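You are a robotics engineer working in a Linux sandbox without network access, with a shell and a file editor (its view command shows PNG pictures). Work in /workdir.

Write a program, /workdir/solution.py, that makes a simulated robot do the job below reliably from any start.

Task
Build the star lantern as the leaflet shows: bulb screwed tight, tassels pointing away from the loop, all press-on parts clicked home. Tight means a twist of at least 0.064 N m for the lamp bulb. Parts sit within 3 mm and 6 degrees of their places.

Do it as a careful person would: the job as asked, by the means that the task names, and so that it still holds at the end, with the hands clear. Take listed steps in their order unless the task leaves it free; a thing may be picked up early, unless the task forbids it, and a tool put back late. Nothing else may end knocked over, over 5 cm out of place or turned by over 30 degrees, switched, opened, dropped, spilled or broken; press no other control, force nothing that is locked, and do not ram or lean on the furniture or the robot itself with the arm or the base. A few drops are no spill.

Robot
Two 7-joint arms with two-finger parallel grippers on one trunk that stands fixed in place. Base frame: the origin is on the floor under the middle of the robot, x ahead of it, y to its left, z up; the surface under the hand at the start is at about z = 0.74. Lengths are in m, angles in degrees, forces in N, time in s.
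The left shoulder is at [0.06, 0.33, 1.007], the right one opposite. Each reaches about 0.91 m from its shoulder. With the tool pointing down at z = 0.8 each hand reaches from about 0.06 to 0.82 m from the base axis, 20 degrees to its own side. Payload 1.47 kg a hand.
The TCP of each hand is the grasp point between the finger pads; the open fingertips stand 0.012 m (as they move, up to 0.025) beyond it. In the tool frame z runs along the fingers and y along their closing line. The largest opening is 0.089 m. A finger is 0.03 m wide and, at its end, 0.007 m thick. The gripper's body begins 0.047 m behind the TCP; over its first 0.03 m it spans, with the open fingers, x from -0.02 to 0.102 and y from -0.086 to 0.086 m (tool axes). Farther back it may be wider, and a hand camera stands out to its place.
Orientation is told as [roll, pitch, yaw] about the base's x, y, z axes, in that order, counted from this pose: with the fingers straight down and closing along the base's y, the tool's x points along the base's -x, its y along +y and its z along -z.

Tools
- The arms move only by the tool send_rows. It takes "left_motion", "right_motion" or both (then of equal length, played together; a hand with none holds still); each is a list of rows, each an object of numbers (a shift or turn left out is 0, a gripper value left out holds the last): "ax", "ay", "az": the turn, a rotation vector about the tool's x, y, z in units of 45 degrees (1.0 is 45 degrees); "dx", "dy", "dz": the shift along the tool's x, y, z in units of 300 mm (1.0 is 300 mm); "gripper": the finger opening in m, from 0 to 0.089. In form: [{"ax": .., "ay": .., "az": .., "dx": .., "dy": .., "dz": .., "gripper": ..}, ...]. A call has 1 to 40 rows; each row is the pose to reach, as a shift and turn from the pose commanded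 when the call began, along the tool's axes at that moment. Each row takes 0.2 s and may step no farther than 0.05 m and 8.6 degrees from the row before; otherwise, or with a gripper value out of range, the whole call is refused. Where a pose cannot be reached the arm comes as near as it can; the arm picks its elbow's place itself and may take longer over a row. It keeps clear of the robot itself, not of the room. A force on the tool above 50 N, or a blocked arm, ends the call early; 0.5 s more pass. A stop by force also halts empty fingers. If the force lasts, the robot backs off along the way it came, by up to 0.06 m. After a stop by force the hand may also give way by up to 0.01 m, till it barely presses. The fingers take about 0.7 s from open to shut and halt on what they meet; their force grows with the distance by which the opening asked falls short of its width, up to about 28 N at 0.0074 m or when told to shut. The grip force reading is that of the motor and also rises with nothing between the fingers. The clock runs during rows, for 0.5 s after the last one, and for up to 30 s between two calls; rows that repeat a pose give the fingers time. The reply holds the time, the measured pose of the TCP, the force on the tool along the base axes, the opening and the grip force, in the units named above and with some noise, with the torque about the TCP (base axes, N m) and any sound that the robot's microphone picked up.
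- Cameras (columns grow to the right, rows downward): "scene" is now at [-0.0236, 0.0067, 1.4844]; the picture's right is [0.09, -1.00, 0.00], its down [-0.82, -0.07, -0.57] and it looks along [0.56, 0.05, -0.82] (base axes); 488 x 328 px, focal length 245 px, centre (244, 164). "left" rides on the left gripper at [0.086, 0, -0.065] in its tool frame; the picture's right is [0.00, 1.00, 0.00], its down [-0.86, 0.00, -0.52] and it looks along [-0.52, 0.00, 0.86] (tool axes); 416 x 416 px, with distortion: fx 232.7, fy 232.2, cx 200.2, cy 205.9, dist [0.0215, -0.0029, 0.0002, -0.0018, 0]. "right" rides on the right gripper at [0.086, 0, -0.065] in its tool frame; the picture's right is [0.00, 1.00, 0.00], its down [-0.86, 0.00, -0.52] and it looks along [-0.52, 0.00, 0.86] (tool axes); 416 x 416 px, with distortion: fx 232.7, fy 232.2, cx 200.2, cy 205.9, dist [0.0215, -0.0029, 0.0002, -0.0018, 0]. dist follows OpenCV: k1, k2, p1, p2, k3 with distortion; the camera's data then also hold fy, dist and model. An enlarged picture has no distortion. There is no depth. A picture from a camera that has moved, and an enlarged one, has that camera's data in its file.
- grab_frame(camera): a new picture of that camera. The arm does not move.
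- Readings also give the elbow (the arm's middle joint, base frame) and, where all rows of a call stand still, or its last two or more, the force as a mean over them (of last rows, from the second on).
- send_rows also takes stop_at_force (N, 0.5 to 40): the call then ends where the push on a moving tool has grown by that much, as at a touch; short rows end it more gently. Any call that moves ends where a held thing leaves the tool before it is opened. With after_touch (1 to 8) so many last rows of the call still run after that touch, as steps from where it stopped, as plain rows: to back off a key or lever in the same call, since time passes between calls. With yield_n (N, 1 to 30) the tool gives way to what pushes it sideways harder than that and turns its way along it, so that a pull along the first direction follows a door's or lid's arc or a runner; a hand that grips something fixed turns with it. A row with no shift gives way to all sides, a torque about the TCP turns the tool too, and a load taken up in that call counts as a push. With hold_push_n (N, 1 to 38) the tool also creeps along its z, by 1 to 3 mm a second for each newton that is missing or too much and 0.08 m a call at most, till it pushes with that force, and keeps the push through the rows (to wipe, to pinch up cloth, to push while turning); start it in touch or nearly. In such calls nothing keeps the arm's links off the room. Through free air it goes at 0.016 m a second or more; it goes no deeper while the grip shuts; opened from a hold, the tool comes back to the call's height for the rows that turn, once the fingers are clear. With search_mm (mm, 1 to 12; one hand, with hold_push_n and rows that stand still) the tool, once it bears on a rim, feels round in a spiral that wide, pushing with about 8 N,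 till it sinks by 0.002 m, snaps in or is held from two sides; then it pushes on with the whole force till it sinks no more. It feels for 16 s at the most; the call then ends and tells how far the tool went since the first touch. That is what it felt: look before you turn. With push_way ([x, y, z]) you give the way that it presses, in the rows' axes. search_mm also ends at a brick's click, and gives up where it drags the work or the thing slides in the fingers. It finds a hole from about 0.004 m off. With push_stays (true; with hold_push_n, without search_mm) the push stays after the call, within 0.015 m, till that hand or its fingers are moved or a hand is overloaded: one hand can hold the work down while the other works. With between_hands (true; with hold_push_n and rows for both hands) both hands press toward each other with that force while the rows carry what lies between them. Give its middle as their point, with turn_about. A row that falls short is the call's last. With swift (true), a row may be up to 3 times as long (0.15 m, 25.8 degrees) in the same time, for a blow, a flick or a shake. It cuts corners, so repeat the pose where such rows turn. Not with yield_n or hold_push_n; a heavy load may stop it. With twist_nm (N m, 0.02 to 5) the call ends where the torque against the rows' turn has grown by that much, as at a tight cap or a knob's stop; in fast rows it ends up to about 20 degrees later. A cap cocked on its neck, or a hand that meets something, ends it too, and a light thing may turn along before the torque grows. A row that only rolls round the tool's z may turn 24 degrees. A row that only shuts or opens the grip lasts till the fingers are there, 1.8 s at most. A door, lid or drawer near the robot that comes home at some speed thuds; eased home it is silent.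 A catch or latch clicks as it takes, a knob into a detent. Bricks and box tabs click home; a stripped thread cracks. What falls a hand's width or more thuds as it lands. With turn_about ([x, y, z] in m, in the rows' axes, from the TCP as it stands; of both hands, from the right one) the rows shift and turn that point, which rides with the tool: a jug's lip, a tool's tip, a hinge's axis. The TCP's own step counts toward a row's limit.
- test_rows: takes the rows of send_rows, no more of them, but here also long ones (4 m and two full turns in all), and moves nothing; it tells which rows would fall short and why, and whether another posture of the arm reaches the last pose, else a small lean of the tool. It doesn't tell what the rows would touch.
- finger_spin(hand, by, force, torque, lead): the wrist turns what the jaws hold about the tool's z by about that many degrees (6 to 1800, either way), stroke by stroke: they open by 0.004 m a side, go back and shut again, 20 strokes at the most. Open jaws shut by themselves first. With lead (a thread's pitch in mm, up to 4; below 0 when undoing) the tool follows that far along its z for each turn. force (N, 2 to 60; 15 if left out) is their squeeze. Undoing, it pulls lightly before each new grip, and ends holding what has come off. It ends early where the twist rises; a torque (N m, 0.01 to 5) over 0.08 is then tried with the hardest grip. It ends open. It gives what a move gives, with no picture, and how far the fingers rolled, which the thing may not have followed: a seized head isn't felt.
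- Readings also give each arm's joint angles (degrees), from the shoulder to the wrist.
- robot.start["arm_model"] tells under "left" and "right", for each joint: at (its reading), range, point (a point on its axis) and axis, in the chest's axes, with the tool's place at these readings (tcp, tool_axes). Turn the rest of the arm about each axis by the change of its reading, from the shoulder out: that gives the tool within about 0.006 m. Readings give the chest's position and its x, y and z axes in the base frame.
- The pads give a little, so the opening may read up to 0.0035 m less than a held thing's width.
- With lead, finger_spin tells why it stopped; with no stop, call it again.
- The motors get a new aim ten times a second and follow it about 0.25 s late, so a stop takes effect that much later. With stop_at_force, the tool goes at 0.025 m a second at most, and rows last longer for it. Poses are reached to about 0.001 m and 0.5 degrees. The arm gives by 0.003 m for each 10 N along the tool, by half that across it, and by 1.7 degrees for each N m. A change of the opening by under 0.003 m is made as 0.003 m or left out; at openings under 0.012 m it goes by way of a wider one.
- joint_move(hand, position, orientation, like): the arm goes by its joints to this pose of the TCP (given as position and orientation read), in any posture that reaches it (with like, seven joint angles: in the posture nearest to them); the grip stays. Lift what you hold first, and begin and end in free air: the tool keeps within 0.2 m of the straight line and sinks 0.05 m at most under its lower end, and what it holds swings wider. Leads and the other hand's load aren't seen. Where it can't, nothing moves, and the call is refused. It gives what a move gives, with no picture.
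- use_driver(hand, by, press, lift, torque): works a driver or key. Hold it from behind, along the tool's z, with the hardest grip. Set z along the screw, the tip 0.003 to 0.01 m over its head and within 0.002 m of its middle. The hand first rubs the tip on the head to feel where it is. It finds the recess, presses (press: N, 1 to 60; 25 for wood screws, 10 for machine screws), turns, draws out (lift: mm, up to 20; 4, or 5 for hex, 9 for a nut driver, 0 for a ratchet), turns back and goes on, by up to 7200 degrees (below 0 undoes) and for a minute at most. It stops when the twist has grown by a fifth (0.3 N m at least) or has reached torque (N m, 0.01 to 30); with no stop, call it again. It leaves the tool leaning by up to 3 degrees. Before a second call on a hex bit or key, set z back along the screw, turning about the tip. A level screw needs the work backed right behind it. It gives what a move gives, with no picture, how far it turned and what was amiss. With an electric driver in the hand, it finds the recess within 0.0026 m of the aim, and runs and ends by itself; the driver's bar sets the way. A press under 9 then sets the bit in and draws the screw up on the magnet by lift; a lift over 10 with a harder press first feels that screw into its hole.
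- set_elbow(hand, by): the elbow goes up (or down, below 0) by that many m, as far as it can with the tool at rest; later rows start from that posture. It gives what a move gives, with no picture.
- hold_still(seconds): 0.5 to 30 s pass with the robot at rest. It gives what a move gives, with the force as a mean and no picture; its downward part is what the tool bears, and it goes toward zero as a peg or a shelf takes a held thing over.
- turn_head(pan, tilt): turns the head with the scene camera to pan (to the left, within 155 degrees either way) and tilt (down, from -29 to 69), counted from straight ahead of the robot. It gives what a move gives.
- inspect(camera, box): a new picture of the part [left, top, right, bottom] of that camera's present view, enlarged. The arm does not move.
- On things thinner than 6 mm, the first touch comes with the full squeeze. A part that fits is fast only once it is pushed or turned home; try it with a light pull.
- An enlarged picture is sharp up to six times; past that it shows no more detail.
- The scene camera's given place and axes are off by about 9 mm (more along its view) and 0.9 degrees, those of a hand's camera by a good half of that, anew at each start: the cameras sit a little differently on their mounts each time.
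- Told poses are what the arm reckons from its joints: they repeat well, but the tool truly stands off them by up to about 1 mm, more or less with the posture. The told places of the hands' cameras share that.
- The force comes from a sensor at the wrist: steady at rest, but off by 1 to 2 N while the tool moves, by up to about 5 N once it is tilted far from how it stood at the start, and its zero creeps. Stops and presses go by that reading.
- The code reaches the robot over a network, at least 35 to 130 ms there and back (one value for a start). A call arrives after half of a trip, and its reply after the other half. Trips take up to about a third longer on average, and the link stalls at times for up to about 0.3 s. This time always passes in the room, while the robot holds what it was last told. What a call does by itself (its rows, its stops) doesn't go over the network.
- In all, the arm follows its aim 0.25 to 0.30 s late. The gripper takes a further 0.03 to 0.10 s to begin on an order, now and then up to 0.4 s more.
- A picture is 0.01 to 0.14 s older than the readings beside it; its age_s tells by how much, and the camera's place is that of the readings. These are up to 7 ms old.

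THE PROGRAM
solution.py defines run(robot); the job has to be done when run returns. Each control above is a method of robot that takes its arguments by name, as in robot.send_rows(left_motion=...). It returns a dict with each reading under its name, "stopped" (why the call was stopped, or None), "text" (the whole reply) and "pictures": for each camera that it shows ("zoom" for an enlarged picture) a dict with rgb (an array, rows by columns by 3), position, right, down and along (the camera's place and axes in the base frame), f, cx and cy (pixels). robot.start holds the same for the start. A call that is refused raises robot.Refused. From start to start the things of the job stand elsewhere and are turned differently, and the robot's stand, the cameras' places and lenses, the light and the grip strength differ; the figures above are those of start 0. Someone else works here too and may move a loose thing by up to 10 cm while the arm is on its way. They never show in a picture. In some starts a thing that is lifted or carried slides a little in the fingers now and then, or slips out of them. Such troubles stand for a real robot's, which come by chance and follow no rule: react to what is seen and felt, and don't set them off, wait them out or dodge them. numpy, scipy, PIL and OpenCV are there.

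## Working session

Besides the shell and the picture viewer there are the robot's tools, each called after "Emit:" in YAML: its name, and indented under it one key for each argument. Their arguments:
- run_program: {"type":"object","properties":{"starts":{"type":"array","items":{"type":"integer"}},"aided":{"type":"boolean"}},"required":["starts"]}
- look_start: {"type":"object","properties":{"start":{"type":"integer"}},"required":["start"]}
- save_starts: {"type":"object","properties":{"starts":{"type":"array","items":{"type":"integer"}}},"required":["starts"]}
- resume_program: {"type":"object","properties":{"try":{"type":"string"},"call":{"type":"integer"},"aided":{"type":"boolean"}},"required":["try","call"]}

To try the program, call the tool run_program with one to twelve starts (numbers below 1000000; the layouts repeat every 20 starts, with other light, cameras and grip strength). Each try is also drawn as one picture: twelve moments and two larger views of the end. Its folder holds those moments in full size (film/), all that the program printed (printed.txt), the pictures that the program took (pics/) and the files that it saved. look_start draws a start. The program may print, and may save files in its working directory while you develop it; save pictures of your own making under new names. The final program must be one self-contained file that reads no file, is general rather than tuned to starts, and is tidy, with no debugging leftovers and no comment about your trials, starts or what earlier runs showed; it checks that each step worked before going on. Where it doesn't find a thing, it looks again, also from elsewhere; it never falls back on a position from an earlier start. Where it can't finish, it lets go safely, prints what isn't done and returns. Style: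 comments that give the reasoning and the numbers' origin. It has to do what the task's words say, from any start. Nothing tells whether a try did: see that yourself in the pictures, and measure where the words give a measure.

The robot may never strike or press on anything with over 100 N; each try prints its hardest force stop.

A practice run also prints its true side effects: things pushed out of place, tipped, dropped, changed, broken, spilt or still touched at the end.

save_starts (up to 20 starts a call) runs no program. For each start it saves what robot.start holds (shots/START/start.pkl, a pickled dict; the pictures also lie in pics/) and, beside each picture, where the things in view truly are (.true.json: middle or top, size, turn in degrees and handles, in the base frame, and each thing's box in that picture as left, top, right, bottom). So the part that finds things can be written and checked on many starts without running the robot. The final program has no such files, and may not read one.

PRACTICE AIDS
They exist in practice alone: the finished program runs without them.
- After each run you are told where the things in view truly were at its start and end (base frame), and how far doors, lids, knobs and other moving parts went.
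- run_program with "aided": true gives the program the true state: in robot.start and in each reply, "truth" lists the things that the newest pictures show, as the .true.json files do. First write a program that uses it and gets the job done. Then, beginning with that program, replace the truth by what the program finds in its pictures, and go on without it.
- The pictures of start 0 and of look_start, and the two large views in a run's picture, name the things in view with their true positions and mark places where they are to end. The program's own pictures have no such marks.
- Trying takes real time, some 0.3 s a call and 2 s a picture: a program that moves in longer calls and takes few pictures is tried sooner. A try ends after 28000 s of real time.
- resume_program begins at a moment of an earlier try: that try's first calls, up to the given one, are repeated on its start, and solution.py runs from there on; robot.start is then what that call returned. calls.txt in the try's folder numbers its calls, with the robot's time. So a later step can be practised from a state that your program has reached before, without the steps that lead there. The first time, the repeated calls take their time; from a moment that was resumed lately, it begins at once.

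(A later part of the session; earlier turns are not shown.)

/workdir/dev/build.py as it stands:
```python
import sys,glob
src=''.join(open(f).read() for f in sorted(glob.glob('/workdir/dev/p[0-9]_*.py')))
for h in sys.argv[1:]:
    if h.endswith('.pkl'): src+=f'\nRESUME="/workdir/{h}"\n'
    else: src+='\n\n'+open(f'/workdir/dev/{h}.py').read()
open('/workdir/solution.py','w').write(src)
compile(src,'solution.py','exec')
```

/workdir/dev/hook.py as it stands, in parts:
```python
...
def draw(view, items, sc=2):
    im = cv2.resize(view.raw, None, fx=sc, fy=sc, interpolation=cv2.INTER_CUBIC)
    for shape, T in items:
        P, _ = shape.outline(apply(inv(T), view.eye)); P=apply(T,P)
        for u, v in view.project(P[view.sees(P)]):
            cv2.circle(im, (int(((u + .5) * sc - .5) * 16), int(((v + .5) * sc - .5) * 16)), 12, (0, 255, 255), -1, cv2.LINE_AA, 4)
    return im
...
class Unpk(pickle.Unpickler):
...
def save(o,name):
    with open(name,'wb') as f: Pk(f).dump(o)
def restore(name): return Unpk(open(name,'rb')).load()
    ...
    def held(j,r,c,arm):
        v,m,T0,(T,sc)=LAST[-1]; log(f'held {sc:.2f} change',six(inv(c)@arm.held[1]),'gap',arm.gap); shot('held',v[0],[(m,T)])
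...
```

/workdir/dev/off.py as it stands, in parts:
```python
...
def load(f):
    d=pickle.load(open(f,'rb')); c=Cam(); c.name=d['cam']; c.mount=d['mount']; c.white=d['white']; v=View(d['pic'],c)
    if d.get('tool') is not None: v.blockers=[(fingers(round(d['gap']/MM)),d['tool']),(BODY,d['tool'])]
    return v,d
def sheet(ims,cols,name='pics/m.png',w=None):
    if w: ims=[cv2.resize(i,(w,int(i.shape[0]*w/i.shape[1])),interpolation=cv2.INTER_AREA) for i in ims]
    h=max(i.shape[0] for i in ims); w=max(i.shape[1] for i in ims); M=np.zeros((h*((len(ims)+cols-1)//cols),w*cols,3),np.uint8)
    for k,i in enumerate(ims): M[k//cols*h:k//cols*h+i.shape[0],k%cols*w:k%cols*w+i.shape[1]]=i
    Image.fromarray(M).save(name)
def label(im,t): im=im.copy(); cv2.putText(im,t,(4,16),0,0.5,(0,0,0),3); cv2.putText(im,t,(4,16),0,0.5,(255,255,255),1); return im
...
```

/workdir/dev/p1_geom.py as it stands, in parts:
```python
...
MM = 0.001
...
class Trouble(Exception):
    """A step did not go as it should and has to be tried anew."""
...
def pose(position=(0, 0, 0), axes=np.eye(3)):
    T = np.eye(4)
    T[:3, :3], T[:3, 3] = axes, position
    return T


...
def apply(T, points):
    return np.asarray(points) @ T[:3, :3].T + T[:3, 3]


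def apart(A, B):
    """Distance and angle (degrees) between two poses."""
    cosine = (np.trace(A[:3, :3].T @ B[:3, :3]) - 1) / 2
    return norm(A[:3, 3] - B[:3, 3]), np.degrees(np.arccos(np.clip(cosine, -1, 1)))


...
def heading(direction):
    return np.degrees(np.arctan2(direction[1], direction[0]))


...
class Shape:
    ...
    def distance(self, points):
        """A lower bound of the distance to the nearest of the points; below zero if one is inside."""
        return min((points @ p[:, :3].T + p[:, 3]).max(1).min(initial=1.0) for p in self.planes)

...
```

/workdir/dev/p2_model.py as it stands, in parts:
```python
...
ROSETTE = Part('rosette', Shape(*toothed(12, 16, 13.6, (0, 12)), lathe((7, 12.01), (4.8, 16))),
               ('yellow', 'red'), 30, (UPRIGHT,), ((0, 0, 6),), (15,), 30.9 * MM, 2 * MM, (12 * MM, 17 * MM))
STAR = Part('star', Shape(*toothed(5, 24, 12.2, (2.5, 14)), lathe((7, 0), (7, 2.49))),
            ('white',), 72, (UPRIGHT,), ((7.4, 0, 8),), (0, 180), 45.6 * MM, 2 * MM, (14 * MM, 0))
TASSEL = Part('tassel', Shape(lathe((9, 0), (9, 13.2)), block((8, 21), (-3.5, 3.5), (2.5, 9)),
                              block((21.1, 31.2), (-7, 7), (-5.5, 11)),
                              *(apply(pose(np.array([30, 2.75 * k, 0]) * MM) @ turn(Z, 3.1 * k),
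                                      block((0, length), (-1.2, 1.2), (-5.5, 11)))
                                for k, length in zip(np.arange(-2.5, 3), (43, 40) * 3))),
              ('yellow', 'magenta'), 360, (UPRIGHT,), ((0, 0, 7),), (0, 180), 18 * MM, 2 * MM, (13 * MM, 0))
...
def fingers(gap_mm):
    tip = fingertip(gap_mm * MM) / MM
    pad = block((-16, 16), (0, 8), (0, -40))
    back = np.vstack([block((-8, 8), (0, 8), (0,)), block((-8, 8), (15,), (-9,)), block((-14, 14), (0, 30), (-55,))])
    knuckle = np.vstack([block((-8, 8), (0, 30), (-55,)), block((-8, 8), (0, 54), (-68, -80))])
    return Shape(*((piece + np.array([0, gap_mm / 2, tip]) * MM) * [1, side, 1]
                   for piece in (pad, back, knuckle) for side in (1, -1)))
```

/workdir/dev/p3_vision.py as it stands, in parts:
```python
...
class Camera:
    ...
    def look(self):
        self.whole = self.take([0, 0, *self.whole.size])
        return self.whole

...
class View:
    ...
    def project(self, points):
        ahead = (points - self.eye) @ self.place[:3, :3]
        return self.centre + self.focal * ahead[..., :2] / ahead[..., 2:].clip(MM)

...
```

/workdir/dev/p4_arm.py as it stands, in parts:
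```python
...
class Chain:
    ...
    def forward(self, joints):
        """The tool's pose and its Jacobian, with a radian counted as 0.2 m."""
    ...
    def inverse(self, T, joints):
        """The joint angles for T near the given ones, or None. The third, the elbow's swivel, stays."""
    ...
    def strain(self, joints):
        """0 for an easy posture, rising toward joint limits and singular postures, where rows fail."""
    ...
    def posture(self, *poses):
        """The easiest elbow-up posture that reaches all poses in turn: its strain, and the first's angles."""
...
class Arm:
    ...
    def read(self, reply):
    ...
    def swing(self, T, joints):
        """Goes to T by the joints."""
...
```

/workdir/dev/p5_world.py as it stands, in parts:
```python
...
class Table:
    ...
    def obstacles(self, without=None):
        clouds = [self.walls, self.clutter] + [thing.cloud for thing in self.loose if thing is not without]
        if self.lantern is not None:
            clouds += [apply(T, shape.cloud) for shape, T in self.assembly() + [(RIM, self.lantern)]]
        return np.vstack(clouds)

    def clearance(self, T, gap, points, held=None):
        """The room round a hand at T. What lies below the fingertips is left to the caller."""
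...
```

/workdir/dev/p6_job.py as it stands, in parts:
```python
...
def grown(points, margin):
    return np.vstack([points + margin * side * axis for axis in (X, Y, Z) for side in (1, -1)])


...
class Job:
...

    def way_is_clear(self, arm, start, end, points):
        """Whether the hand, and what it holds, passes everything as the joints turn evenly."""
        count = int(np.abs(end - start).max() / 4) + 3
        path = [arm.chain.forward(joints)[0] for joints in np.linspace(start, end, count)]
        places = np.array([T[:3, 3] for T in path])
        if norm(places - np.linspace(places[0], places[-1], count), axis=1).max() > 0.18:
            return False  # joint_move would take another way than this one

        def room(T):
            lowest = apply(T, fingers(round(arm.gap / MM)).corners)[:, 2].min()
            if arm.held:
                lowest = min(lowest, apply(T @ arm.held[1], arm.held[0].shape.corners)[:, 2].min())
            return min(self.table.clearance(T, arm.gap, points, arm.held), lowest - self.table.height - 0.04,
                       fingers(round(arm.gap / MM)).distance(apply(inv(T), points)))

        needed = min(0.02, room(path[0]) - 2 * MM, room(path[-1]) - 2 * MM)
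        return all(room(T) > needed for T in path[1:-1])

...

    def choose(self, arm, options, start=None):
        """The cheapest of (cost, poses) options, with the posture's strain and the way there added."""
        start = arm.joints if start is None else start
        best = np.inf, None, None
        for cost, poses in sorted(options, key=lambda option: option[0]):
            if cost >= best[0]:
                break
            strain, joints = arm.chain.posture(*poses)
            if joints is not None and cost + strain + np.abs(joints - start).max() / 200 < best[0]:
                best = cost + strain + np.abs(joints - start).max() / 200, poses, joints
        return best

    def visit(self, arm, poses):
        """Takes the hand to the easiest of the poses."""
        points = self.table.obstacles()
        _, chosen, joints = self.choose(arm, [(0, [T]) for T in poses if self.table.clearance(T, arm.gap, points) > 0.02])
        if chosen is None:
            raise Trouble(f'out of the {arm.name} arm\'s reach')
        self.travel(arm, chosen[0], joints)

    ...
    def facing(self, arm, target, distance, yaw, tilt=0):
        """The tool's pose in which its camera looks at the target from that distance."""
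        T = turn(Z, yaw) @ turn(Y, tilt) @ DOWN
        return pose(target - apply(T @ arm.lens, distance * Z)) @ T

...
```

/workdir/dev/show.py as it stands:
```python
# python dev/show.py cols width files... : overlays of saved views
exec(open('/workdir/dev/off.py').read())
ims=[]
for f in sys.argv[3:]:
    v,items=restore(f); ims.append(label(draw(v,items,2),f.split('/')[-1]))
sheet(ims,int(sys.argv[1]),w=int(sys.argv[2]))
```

```bash
cd /workdir; ls runs/028_start1/film runs/027_start1/film; ls runs/028_start1/pics | tail -5;  cat runs/027_start1/log.txt | cut -c1-200 | grep -v lantern | tail -70; head -5 runs/028_start1/calls.txt; diff <(head -334 runs/028_start1/calls.txt) <(head -334 runs/027_start1/calls.txt) | head
```

```text
runs/027_start1/film:
00_163s.png
01_184s.png
02_204s.png
03_227s.png
04_252s.png
05_282s.png
06_334s.png
07_374s.png
08_416s.png
09_462s.png
10_513s.png
11_560s.png

runs/028_start1/film:
00_382s.png
01_402s.png
02_402s.png
03_424s.png
04_447s.png
05_447s.png
06_472s.png
07_472s.png
08_497s.png
09_523s.png
10_523s.png
11_550s.png
377_zoom.png
379_zoom.json
379_zoom.png
380_zoom.json
380_zoom.png
[212 0s] ===== rosette 1 real 0
[212 0s] plan rosette 1 right cost 1.3 at [334.43 -91.99 741.19  -0.32  -0.58  15.54] grip [  3.06  -0.82  28.57   0.    -8.   165.  ] tilt 7 cpu 1.5
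[221 399s]   lower True short by [-0.14 -0.25 -0.24] F [-0.1 -0.3 -0.1]
[225 405s] held 0.57 change [-1.67  1.73  0.31  0.53  0.41 -0.47] gap 0.0299
[228 409s]   lower False short by [0.24 0.66 6.73] F [ 0.  -0.2  0.6]
[232 413s]     heard: snap
[233 414s]   bear 16 went [-0.1 -0.5 -1.4] F [-1.1 -0.5  2.3]
[236 416s] check rosette 1 0.84 [ 0.06  0.03  4.01  0.14 -0.14  0.27]
[236 416s] ===== rosette 2 real 40
[236 416s] plan rosette 2 right cost 0.6 at [ 496.93 -351.76  740.43    0.24   -0.69   16.47] grip [ 2.24  2.24 28.57  0.    8.   45.  ] tilt 7 cpu 0.7
[243 427s]   lower True short by [-0.11 -0.47 -0.35] F [ 0.  -0.2 -0.2]
[249 433s] held 0.74 change [ 0.01 -1.92 -0.98  0.45 -0.05 -1.05] gap 0.0299
[252 438s]   lower False short by [-0.34  0.6   4.13] F [-0.5  0.3  0.4]
[254 440s]     heard: snap
[255 441s]   bear 16 went [-0.1 -0.1 -1.2] F [-0.1  2.1 -0.4]
[258 443s] check rosette 2 0.86 [-0.07  0.02  3.6   0.17  0.    0.8 ]
[258 443s] ===== rosette 3 real 71
[258 443s] plan rosette 3 right cost 0.4 at [ 687.85 -373.41  740.49   -0.75   -0.7    25.62] grip [ 0.    0.   26.81  0.    0.   15.  ] tilt 1 cpu 0.5
[265 453s]   lower True short by [ 0.08  0.29 -0.25] F [-0.2  0.1 -0.1]
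[269 457s] held 0.70 change [-0.07 -1.83 -0.13  0.72 -0.74  0.08] gap 0.0299
[272 461s]     heard: snap
[272 461s]   lower False short by [0.14 0.91 3.43] F [-0.2  1.8 -1.1]
[275 464s] check rosette 3 0.84 [ 0.06  0.01  3.33  0.11 -0.03  0.52]
[275 464s] ===== rosette 4 real 91
[275 464s] plan rosette 4 right cost 0.8 at [ 631.94 -464.24  740.49   -0.67   -0.71   23.67] grip [ 3.06  0.82 28.57  0.    8.   15.  ] tilt 8 cpu 1.0
[282 473s]   lower True short by [-0.03  0.19 -0.86] F [-0.4 -0.1 -0.1]
[288 482s] held 0.75 change [-1.84 -1.27  0.04  0.07  1.8   0.27] gap 0.0299
[291 486s]   lower False short by [-0.62  0.44 11.75] F [-0.4  0.2 -0.2]
[293 489s]   lower False short by [ 0.14 -0.28 11.45] F [-0.1  0.1 -0.2]
[295 491s]   lower False short by [ 0.31  0.15 12.05] F [-0.3 -0.3  0.5]
[297 494s]   lower False short by [ 0.49 -0.1  11.95] F [-0.1  0.2  0.4]
[299 496s]   lower False short by [ 0.26 -0.23 11.75] F [-0.2  0.   0.1]
[301 500s]   lower False short by [0.51 0.01 4.95] F [-0.2  1.1  1.1]
[305 504s]     heard: snap
[306 505s]   bear 16 went [-0.7  0.4 -1.3] F [ 0.9  2.8 -0.4]
[309 507s] check rosette 4 0.83 [-0.03  0.07  3.47 -0.16 -0.12 -0.11]
[309 507s] ===== rosette 5 real 148
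[309 507s] plan rosette 5 right cost 1.4 at [ 757.83 -410.18  739.8    -0.75   -0.66   17.08] grip [  2.48  -2.48  30.04   0.    16.   135.  ] tilt 17 cpu 1.4
[319 523s]   lower True short by [0.35 0.17 0.47] F [-0.3 -0.3 -0.1]
[325 533s] held 0.74 change [-0.06  2.67 -0.65  0.79  0.82 -1.03] gap 0.0299
[328 537s]   lower False short by [0.02 0.28 5.36] F [-0.8 -0.2  0.9]
[330 540s]     heard: snap
[331 540s]   bear 16 went [-0.3  0.2 -1.2] F [-0.1  1.9 -0.3]
[334 543s] check rosette 5 0.86 [-0.05  0.03  3.72  0.13  0.02  0.26]
[334 543s] ===== star real 187
[334 543s] plan star right cost 0.3 at [ 628.97 -261.62  737.53   -0.07   -0.56   10.72] grip [-5.99 -4.35 25.5   0.    0.   36.  ] tilt 1 cpu 0.3
[341 552s]   lower True short by [-0.17  0.46  0.38] F [-0.4 -0.1  0.1]
[347 560s] TROUBLE the star is not seen in the fingers measure_held 0.71 0.32 0.32
[347 560s] sert(arm, step)
  File "solution.py", line 1271, in insert
    T = self.take_aim(arm, step)
  File "solution.py", line 1261, in take_aim
    view = self.measure_held(arm)
  File "solution.py", line 1433, in g
    r=f(self,*a,**k)
  File "solution.py", line 1255, in measure_held
    raise Trouble(f'the {part.name} is not seen in the fingers')
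<run_path>.Trouble: the star is not seen in the fingers

[347 560s] end real 201
1 0.1 s inspect
2 0.2 s inspect
3 0.3 s inspect
4 3.4 s joint_move
5 5.3 s joint_move
246,256c246,256
< 246 431.0 s joint_move
< 247 432.7 s joint_move
< 248 433.7 s joint_move
< 249 433.8 s inspect
< 250 434.0 s inspect
< 251 435.5 s send_rows
< 252 437.8 s send_rows
< 253 438.9 s send_rows
< 254 439.9 s send_rows
```

View /workdir/runs/027_start1/film.png

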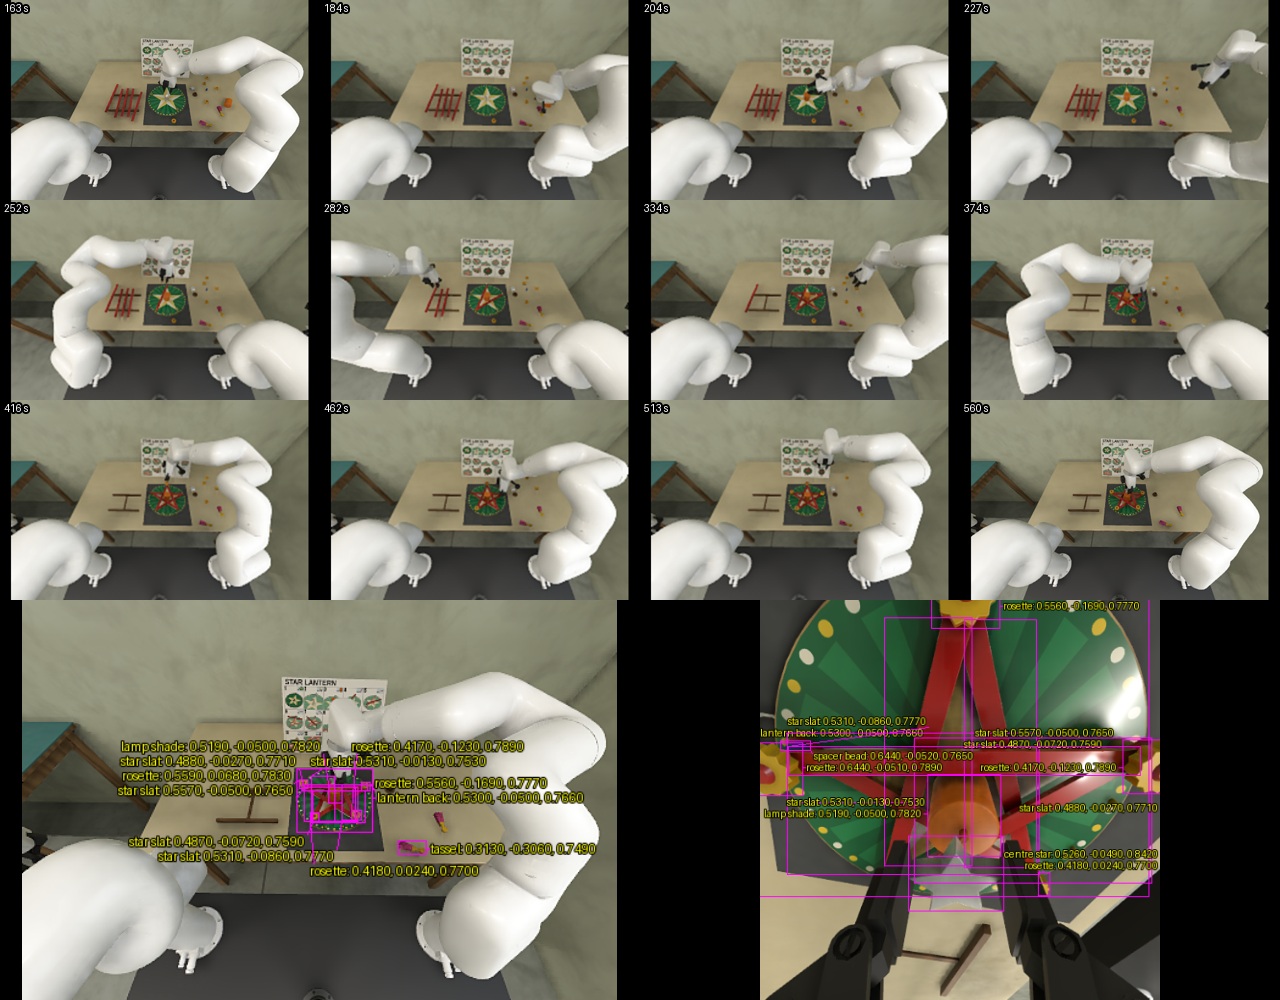

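```bash
cd /workdir
ls runs/027_start1/v*; cat > dev/t3.py <<'E'
exec(open('/workdir/dev/off.py').read())
ims=[]
for f in sys.argv[1:]:
    v,items=restore(f); m,T=items[0]
    p=v.project(apply(T,m.corners)); c=(p.min(0)+p.max(0))/2; h=np.ptp(p,axis=0).max()*0.7
    sc=max(2,int(round(225/h)))
    im=draw(v,items,sc); raw=cv2.resize(v.raw,None,fx=sc,fy=sc,interpolation=cv2.INTER_CUBIC)
    for i in (raw,im):
        crop=cv2.getRectSubPix(i,(int(2*h*sc),)*2,tuple((c*sc).tolist())); ims.append(label(cv2.resize(crop,(400,400),interpolation=cv2.INTER_AREA),f.split('/')[-1]))
sheet(ims,4)
E
python dev/t3.py runs/027_start1/v{225_held,249_held,236_check,334_check,347_trouble}.pkl
```

```text
runs/027_start1/v225_held.pkl
runs/027_start1/v236_check.pkl
runs/027_start1/v249_held.pkl
runs/027_start1/v258_check.pkl
runs/027_start1/v269_held.pkl
runs/027_start1/v275_check.pkl
runs/027_start1/v288_held.pkl
runs/027_start1/v309_check.pkl
runs/027_start1/v325_held.pkl
runs/027_start1/v334_check.pkl
runs/027_start1/v347_trouble.pkl
```

View /workdir/pics/m.png

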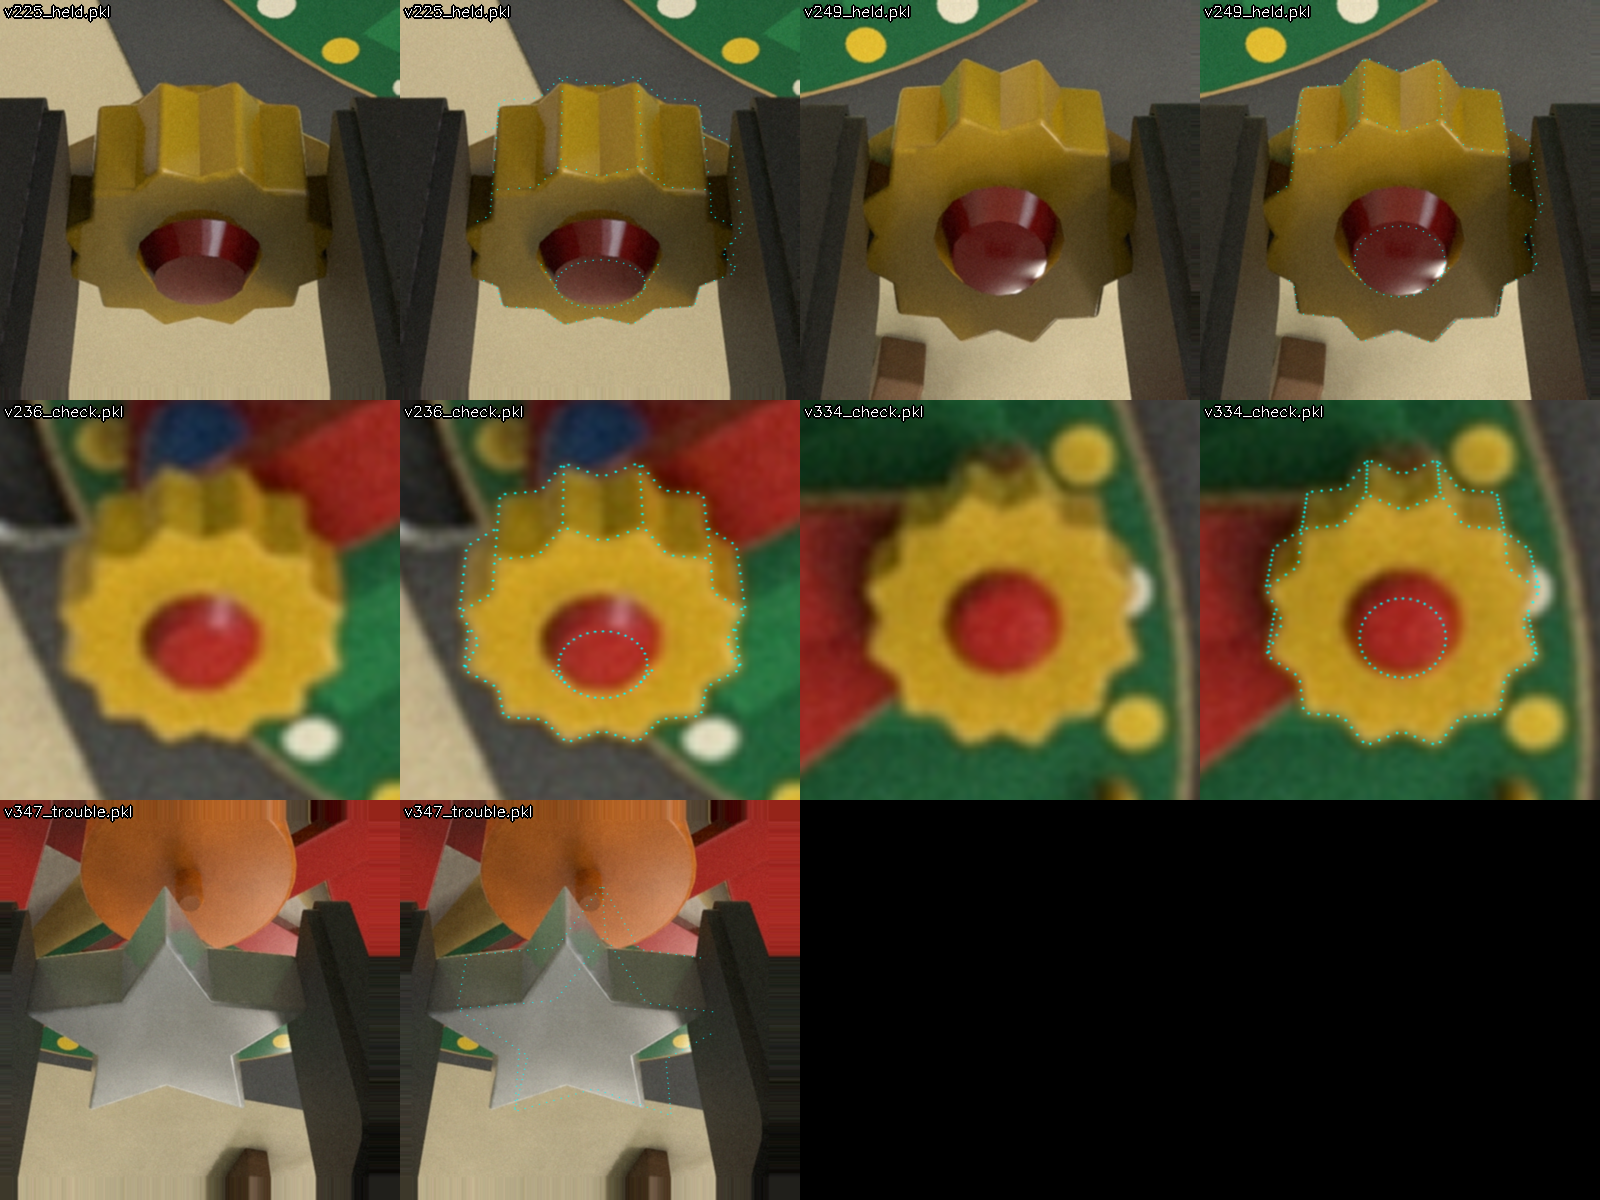

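```bash
cd /workdir; python - <<'E'
import json,glob
for f in sorted(glob.glob('shots/*/pics/*scene*.true.json'))[:3]:
    d=json.load(open(f)); d=d if isinstance(d,list) else d.get('things',d)
    seen=set()
    for t in d:
        if t['name'] not in seen: seen.add(t['name']); print({k:v for k,v in t.items() if 'box' not in k})
    print()
E
ls runs/023_start1/*.pkl | head; cat dev/e1.py
```

```text
{'name': 'lantern back', 'centre': [0.529, 0.1, 0.766], 'size': [0.292, 0.314, 0.048], 'yaw': -90.0, 'tilt': 0, 'foot_top_z': [0.742, 0.789]}
{'name': 'star slat', 'centre': [0.49, 0.31, 0.757], 'size': [0.258, 0.016, 0.006], 'yaw': 4.0, 'tilt': 0, 'foot_top_z': [0.754, 0.76]}
{'name': 'spacer bead', 'centre': [0.642, -0.13, 0.749], 'size': [0.014, 0.013, 0.018], 'yaw': -30.0, 'tilt': 0, 'foot_top_z': [0.74, 0.758]}
{'name': 'rosette', 'centre': [0.338, 0.037, 0.75], 'size': [0.03, 0.03, 0.016], 'yaw': -17.0, 'tilt': 0, 'foot_top_z': [0.742, 0.758]}
{'name': 'lamp bulb', 'centre': [0.364, -0.147, 0.752], 'size': [0.025, 0.025, 0.046], 'yaw': 95.0, 'tilt': 90, 'foot_top_z': [0.74, 0.765]}
{'name': 'lamp shade', 'centre': [0.675, -0.239, 0.764], 'size': [0.048, 0.048, 0.063], 'yaw': -62.0, 'tilt': 90, 'foot_top_z': [0.74, 0.788]}
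{'name': 'centre star', 'centre': [0.462, -0.232, 0.747], 'size': [0.046, 0.043, 0.014], 'yaw': 11.0, 'tilt': 0, 'foot_top_z': [0.74, 0.754]}
{'name': 'tassel', 'centre': [0.312, -0.089, 0.75], 'size': [0.028, 0.082, 0.019], 'yaw': 170.0, 'tilt': 3, 'foot_top_z': [0.738, 0.762]}

{'name': 'lantern back', 'centre': [0.529, -0.05, 0.766], 'size': [0.292, 0.314, 0.048], 'yaw': -90.0, 'tilt': 0, 'foot_top_z': [0.742, 0.789]}
{'name': 'star slat', 'centre': [0.451, 0.169, 0.757], 'size': [0.258, 0.016, 0.006], 'yaw': -9.0, 'tilt': 0, 'foot_top_z': [0.754, 0.76]}
{'name': 'spacer bead', 'centre': [0.617, -0.377, 0.749], 'size': [0.014, 0.013, 0.018], 'yaw': 21.0, 'tilt': 0, 'foot_top_z': [0.74, 0.758]}
{'name': 'rosette', 'centre': [0.332, -0.092, 0.75], 'size': [0.03, 0.03, 0.016], 'yaw': -45.0, 'tilt': 0, 'foot_top_z': [0.742, 0.758]}
{'name': 'lamp bulb', 'centre': [0.519, -0.264, 0.752], 'size': [0.025, 0.025, 0.046], 'yaw': -97.0, 'tilt': 90, 'foot_top_z': [0.74, 0.765]}
{'name': 'lamp shade', 'centre': [0.473, -0.498, 0.764], 'size': [0.048, 0.048, 0.063], 'yaw': 152.0, 'tilt': 90, 'foot_top_z': [0.74, 0.788]}
{'name': 'centre star', 'centre': [0.629, -0.263, 0.747], 'size': [0.046, 0.043, 0.014], 'yaw': -79.0, 'tilt': 0, 'foot_top_z': [0.74, 0.754]}
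{'name': 'tassel', 'centre': [0.313, -0.306, 0.749], 'size': [0.028, 0.082, 0.019], 'yaw': 160.0, 'tilt': 0, 'foot_top_z': [0.74, 0.759]}

{'name': 'lantern back', 'centre': [0.479, 0.05, 0.766], 'size': [0.292, 0.314, 0.048], 'yaw': -90.0, 'tilt': 0, 'foot_top_z': [0.742, 0.789]}
{'name': 'star slat', 'centre': [0.46, 0.244, 0.743], 'size': [0.258, 0.016, 0.006], 'yaw': 1.0, 'tilt': 0, 'foot_top_z': [0.74, 0.746]}
{'name': 'spacer bead', 'centre': [0.623, -0.167, 0.749], 'size': [0.014, 0.013, 0.018], 'yaw': -133.0, 'tilt': 0, 'foot_top_z': [0.74, 0.758]}
{'name': 'rosette', 'centre': [0.568, -0.155, 0.748], 'size': [0.03, 0.03, 0.016], 'yaw': 20.0, 'tilt': 0, 'foot_top_z': [0.74, 0.756]}
{'name': 'lamp bulb', 'centre': [0.392, -0.181, 0.752], 'size': [0.025, 0.025, 0.046], 'yaw': -89.0, 'tilt': 90, 'foot_top_z': [0.74, 0.765]}
{'name': 'lamp shade', 'centre': [0.288, -0.409, 0.764], 'size': [0.048, 0.048, 0.063], 'yaw': -75.0, 'tilt': 90, 'foot_top_z': [0.74, 0.788]}
{'name': 'centre star', 'centre': [0.333, -0.311, 0.747], 'size': [0.046, 0.043, 0.014], 'yaw': 72.0, 'tilt': 0, 'foot_top_z': [0.74, 0.754]}
{'name': 'tassel', 'centre': [0.292, -0.172, 0.749], 'size': [0.028, 0.082, 0.019], 'yaw': 126.0, 'tilt': 0, 'foot_top_z': [0.74, 0.759]}

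runs/023_start1/job037.pkl
runs/023_start1/job065.pkl
runs/023_start1/v050_held.pkl
runs/023_start1/v065_check.pkl
def run(robot):
    global SPY
    SPY=Spy(robot); t0=time.time()
    of=Table.find_lantern
    def fl(self,view,play):
        T=of(self,view,play); log('lantern',view.camera.name,None if T is None else six(T)); dump(view,f'L{SPY.n}',T=T); return T
    Table.find_lantern=fl
    job=Job(SPY); job.prepare(); t=job.table
    for a in job.arms: log(a.name,six(a.camera.mount),a.camera.white)
    log('lantern',six(t.lantern),'leaflet',t.leaflet.min(0),t.leaflet.max(0),job.scene.white, time.time()-t0)
    job.park(job.right)
    for k,(lo,hi) in enumerate([((0.25,0.1),(0.85,0.65)),((0.2,-0.3),(0.85,0.3)),((0.2,-0.68),(0.85,-0.1))]):
        v=job.scene_view(lo,hi); dump(v,f'S{k}',lantern=t.lantern)
    robot.grab_frame(camera='scene'); truth=robot.grab_frame(camera='scene')['truth']; pickle.dump(truth,open('truth.pkl','wb'))
    rng=np.random.default_rng(int(t.lantern[0,3]*1e6)); seen=[]
    for th in truth:
        n=th['name']
        if n=='lantern back': log(th); continue
        if n=='rosette' and seen.count(n)>=2: continue
        if n=='star slat' and th['tilt']==0 and th['centre'][2]==0.757 and seen.count(n)>=1: continue
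        seen.append(n); arm=job.left if n=='star slat' else job.right; job.use(arm); c=np.array(th['centre'])
        for rep in range(3 if n=='tassel' else 1):
            a0=th['yaw'] if n=='star slat' else rng.uniform(0,360)
            try:
                R=[turn(Z,a0+a)@turn(Y,tl)@DOWN for a in ((0,180) if n=='star slat' else (0,60)) for tl in (0,)]
                job.visit(arm,[pose(c+0.09*Z-(0.05*r[:3,0] if n=='star slat' else 0))@r for r in R])
            except Trouble as e: log(n,e); continue
            r=0.15 if n=='star slat' else 0.05
            v=arm.look(c+block((-r,r),(-r,r),(0,))/MM); dump(v,f'P{SPY.n}',th=th,tool=arm.pose,gap=arm.gap,lantern=t.lantern)
    log('end',time.time()-t0)
```

```bash
cd /workdir; python - <<'E'
s=open('dev/p6_job.py').read()
a=s.index("    def way_is_clear("); b=s.index("    def choose(")
new='''    def headroom(self, arm, T, points):
        """The room that a travelling hand has at T, with what it holds. It keeps 40 mm off the table."""
        hand = fingers(round(arm.gap / MM))
        lowest = apply(T, hand.corners)[:, 2].min()
        if arm.held:
            lowest = min(lowest, apply(T @ arm.held[1], arm.held[0].shape.corners)[:, 2].min())
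        return min(self.table.clearance(T, arm.gap, points, arm.held), hand.distance(apply(inv(T), points)),
                   lowest - self.table.height - 0.04)

    def way_is_clear(self, arm, postures, points):
        """Whether the hand passes everything by 20 mm as the joints turn evenly from posture to posture.

        Only close to the first and the last it may have as little room as it has there.
        """
        ends = [arm.chain.forward(postures[k])[0] for k in (0, -1)]
        rooms = [self.headroom(arm, T, points) - 2 * MM for T in ends]
        for start, end in itertools.pairwise(postures):
            count = int(np.abs(end - start).max() / 3) + 3
            path = [arm.chain.forward(joints)[0] for joints in np.linspace(start, end, count)]
            places = np.array([T[:3, 3] for T in path])
            if (norm(places - np.linspace(places[0], places[-1], count), axis=1).max() > 0.18
                    or places[:, 2].min() < places[[0, -1], 2].min() - 0.04):
                return False  # joint_move would take another way than this one
            for T in path:
                needed = min(0.02, *(room + 0.2 * apart(T, U)[0] for room, U in zip(rooms, ends)))
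                if self.headroom(arm, T, points) < needed:
                    return False
        return True

    def travel(self, arm, T, joints):
        """Takes the hand to T in that posture: straight if it can, else higher up or nearer the robot."""
        self.parked.discard(arm)
        points = self.table.obstacles()
        for up, back in ((0, 0), (0.04, 0), (0.1, 0), (0.1, 0.1), (0.2, 0.15), (0.2, 0.25)):
            legs = []
            for U, near in ((arm.aim, arm.joints), (T, joints)):
                out = (U[:3, 3] - arm.shoulder) * [1, 1, 0]
                U = pose(up * Z - out / norm(out) * np.clip(norm(out) - 0.35, 0, back)) @ U
                legs.append((U, arm.chain.inverse(U, near)))
            legs = [leg for leg in legs if up and arm.chain.strain(leg[1]) < np.inf] + [(T, joints)]
            for pieces in (1, 2, 3):
                way, start = [], arm.joints
                for U, end in legs:
                    share = pieces if np.abs(end - start).max() > 45 else 1
                    way += [(arm.chain.forward(q)[0], q) for q in np.linspace(start, end, share + 1)[1:-1]] + [(U, end)]
                    start = end
                if self.way_is_clear(arm, [arm.joints] + [q for _, q in way], points):
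                    for U, q in way:
                        arm.swing(U, q)
                    return
        raise Trouble(f'no clear way for the {arm.name} arm')

'''
open('dev/p6_job.py','w').write(s[:a]+new+s[b:])
E
cat > dev/e2.py <<'E'
def _run(robot):
    job=Job(robot); t=job.table; arm=job.right
    for part in (ROSETTE,STAR,TASSEL):
        thing=min((x for x in t.loose if x.part is part),key=lambda x:abs(norm((x.middle-arm.shoulder)[:2])-0.45))
        c=thing.middle; out=heading(c-arm.shoulder); n=0
        for a,l,d in ((60,0,.17),(120,-25,.2),(180,25,.15),(240,-20,.2),(300,0,.17),(180,-28,.22),(90,25,.15),(270,-28,.22)):
            try: job.visit(arm,[job.facing(arm,c,d,out+a,l)])
            except Trouble: continue
            v=arm.look(grown(thing.cloud,0.008)); save((v,[(part.shape,thing.pose)]),f'v{SPY.n:03d}_{part.name}.pkl')
E
python dev/build.py hook e2 runs/023_start1/job037.pkl
```

```text
(no output)
```

Emit:
resume_program:
  try: "runs/023_start1"
  call: 37
  aided: true

```text
start 1: the program ran to its end; ended at 147 s after 58 calls; force stops 0; side effects: none; picture: runs/029_start1/film.png
truly, at the start (base frame, m): lantern back middle [0.529, -0.05, 0.766], turned -90.0 degrees; star slat middle [0.451, 0.169, 0.757], turned -9.0 degrees; star slat middle [0.483, 0.221, 0.757], turned 0.0 degrees; star slat middle [0.487, 0.265, 0.757], turned 0.0 degrees; star slat middle [0.479, 0.309, 0.757], turned 0.0 degrees; star slat middle [0.525, 0.374, 0.755], turned -9.0 degrees; spacer bead middle [0.617, -0.377, 0.749], turned 21.0 degrees; rosette middle [0.332, -0.092, 0.75], turned -45.0 degrees; rosette middle [0.496, -0.351, 0.748], turned -74.0 degrees; rosette middle [0.754, -0.41, 0.748], turned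 -163.0 degrees; rosette middle [0.685, -0.373, 0.748], turned 86.0 degrees; rosette middle [0.63, -0.464, 0.748], turned 83.0 degrees; lamp bulb middle [0.519, -0.264, 0.752], turned -97.0 degrees; lamp shade middle [0.473, -0.498, 0.764], turned 152.0 degrees; centre star middle [0.629, -0.263, 0.747], turned -79.0 degrees; tassel middle [0.313, -0.306, 0.749], turned 160.0 degrees
truly, at the end (base frame, m): lantern back middle [0.529, -0.05, 0.766], turned -90.0 degrees; star slat middle [0.451, 0.169, 0.757], turned -9.0 degrees; star slat middle [0.483, 0.221, 0.757], turned 0.0 degrees; star slat middle [0.487, 0.265, 0.757], turned 0.0 degrees; star slat middle [0.479, 0.309, 0.757], turned 0.0 degrees; star slat middle [0.525, 0.374, 0.755], turned -9.0 degrees; spacer bead middle [0.617, -0.377, 0.749], turned 21.0 degrees; rosette middle [0.332, -0.092, 0.75], turned -45.0 degrees; rosette middle [0.496, -0.351, 0.748], turned -74.0 degrees; rosette middle [0.754, -0.41, 0.748], turned -163.0 degrees; rosette middle [0.685, -0.373, 0.748], turned 86.0 degrees; lamp bulb middle [0.519, -0.264, 0.752], turned -97.0 degrees; lamp shade middle [0.473, -0.498, 0.764], turned 152.0 degrees; centre star middle [0.629, -0.263, 0.747], turned -79.0 degrees; tassel middle [0.313, -0.306, 0.749], turned 160.0 degrees; tassel middle [0.414, -0.432, 0.749], turned 92.0 degrees
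```

```bash
cd /workdir; cat runs/029_start1/log.txt; python dev/show.py 5 330 runs/029_start1/v*.pkl
```

```text
[41 57s] TROUBLE out of the right arm's reach visit
[57 83s] TROUBLE out of the right arm's reach visit
[61 89s] TROUBLE out of the right arm's reach visit
[65 96s] TROUBLE out of the right arm's reach visit
[95 147s] end real 68
```

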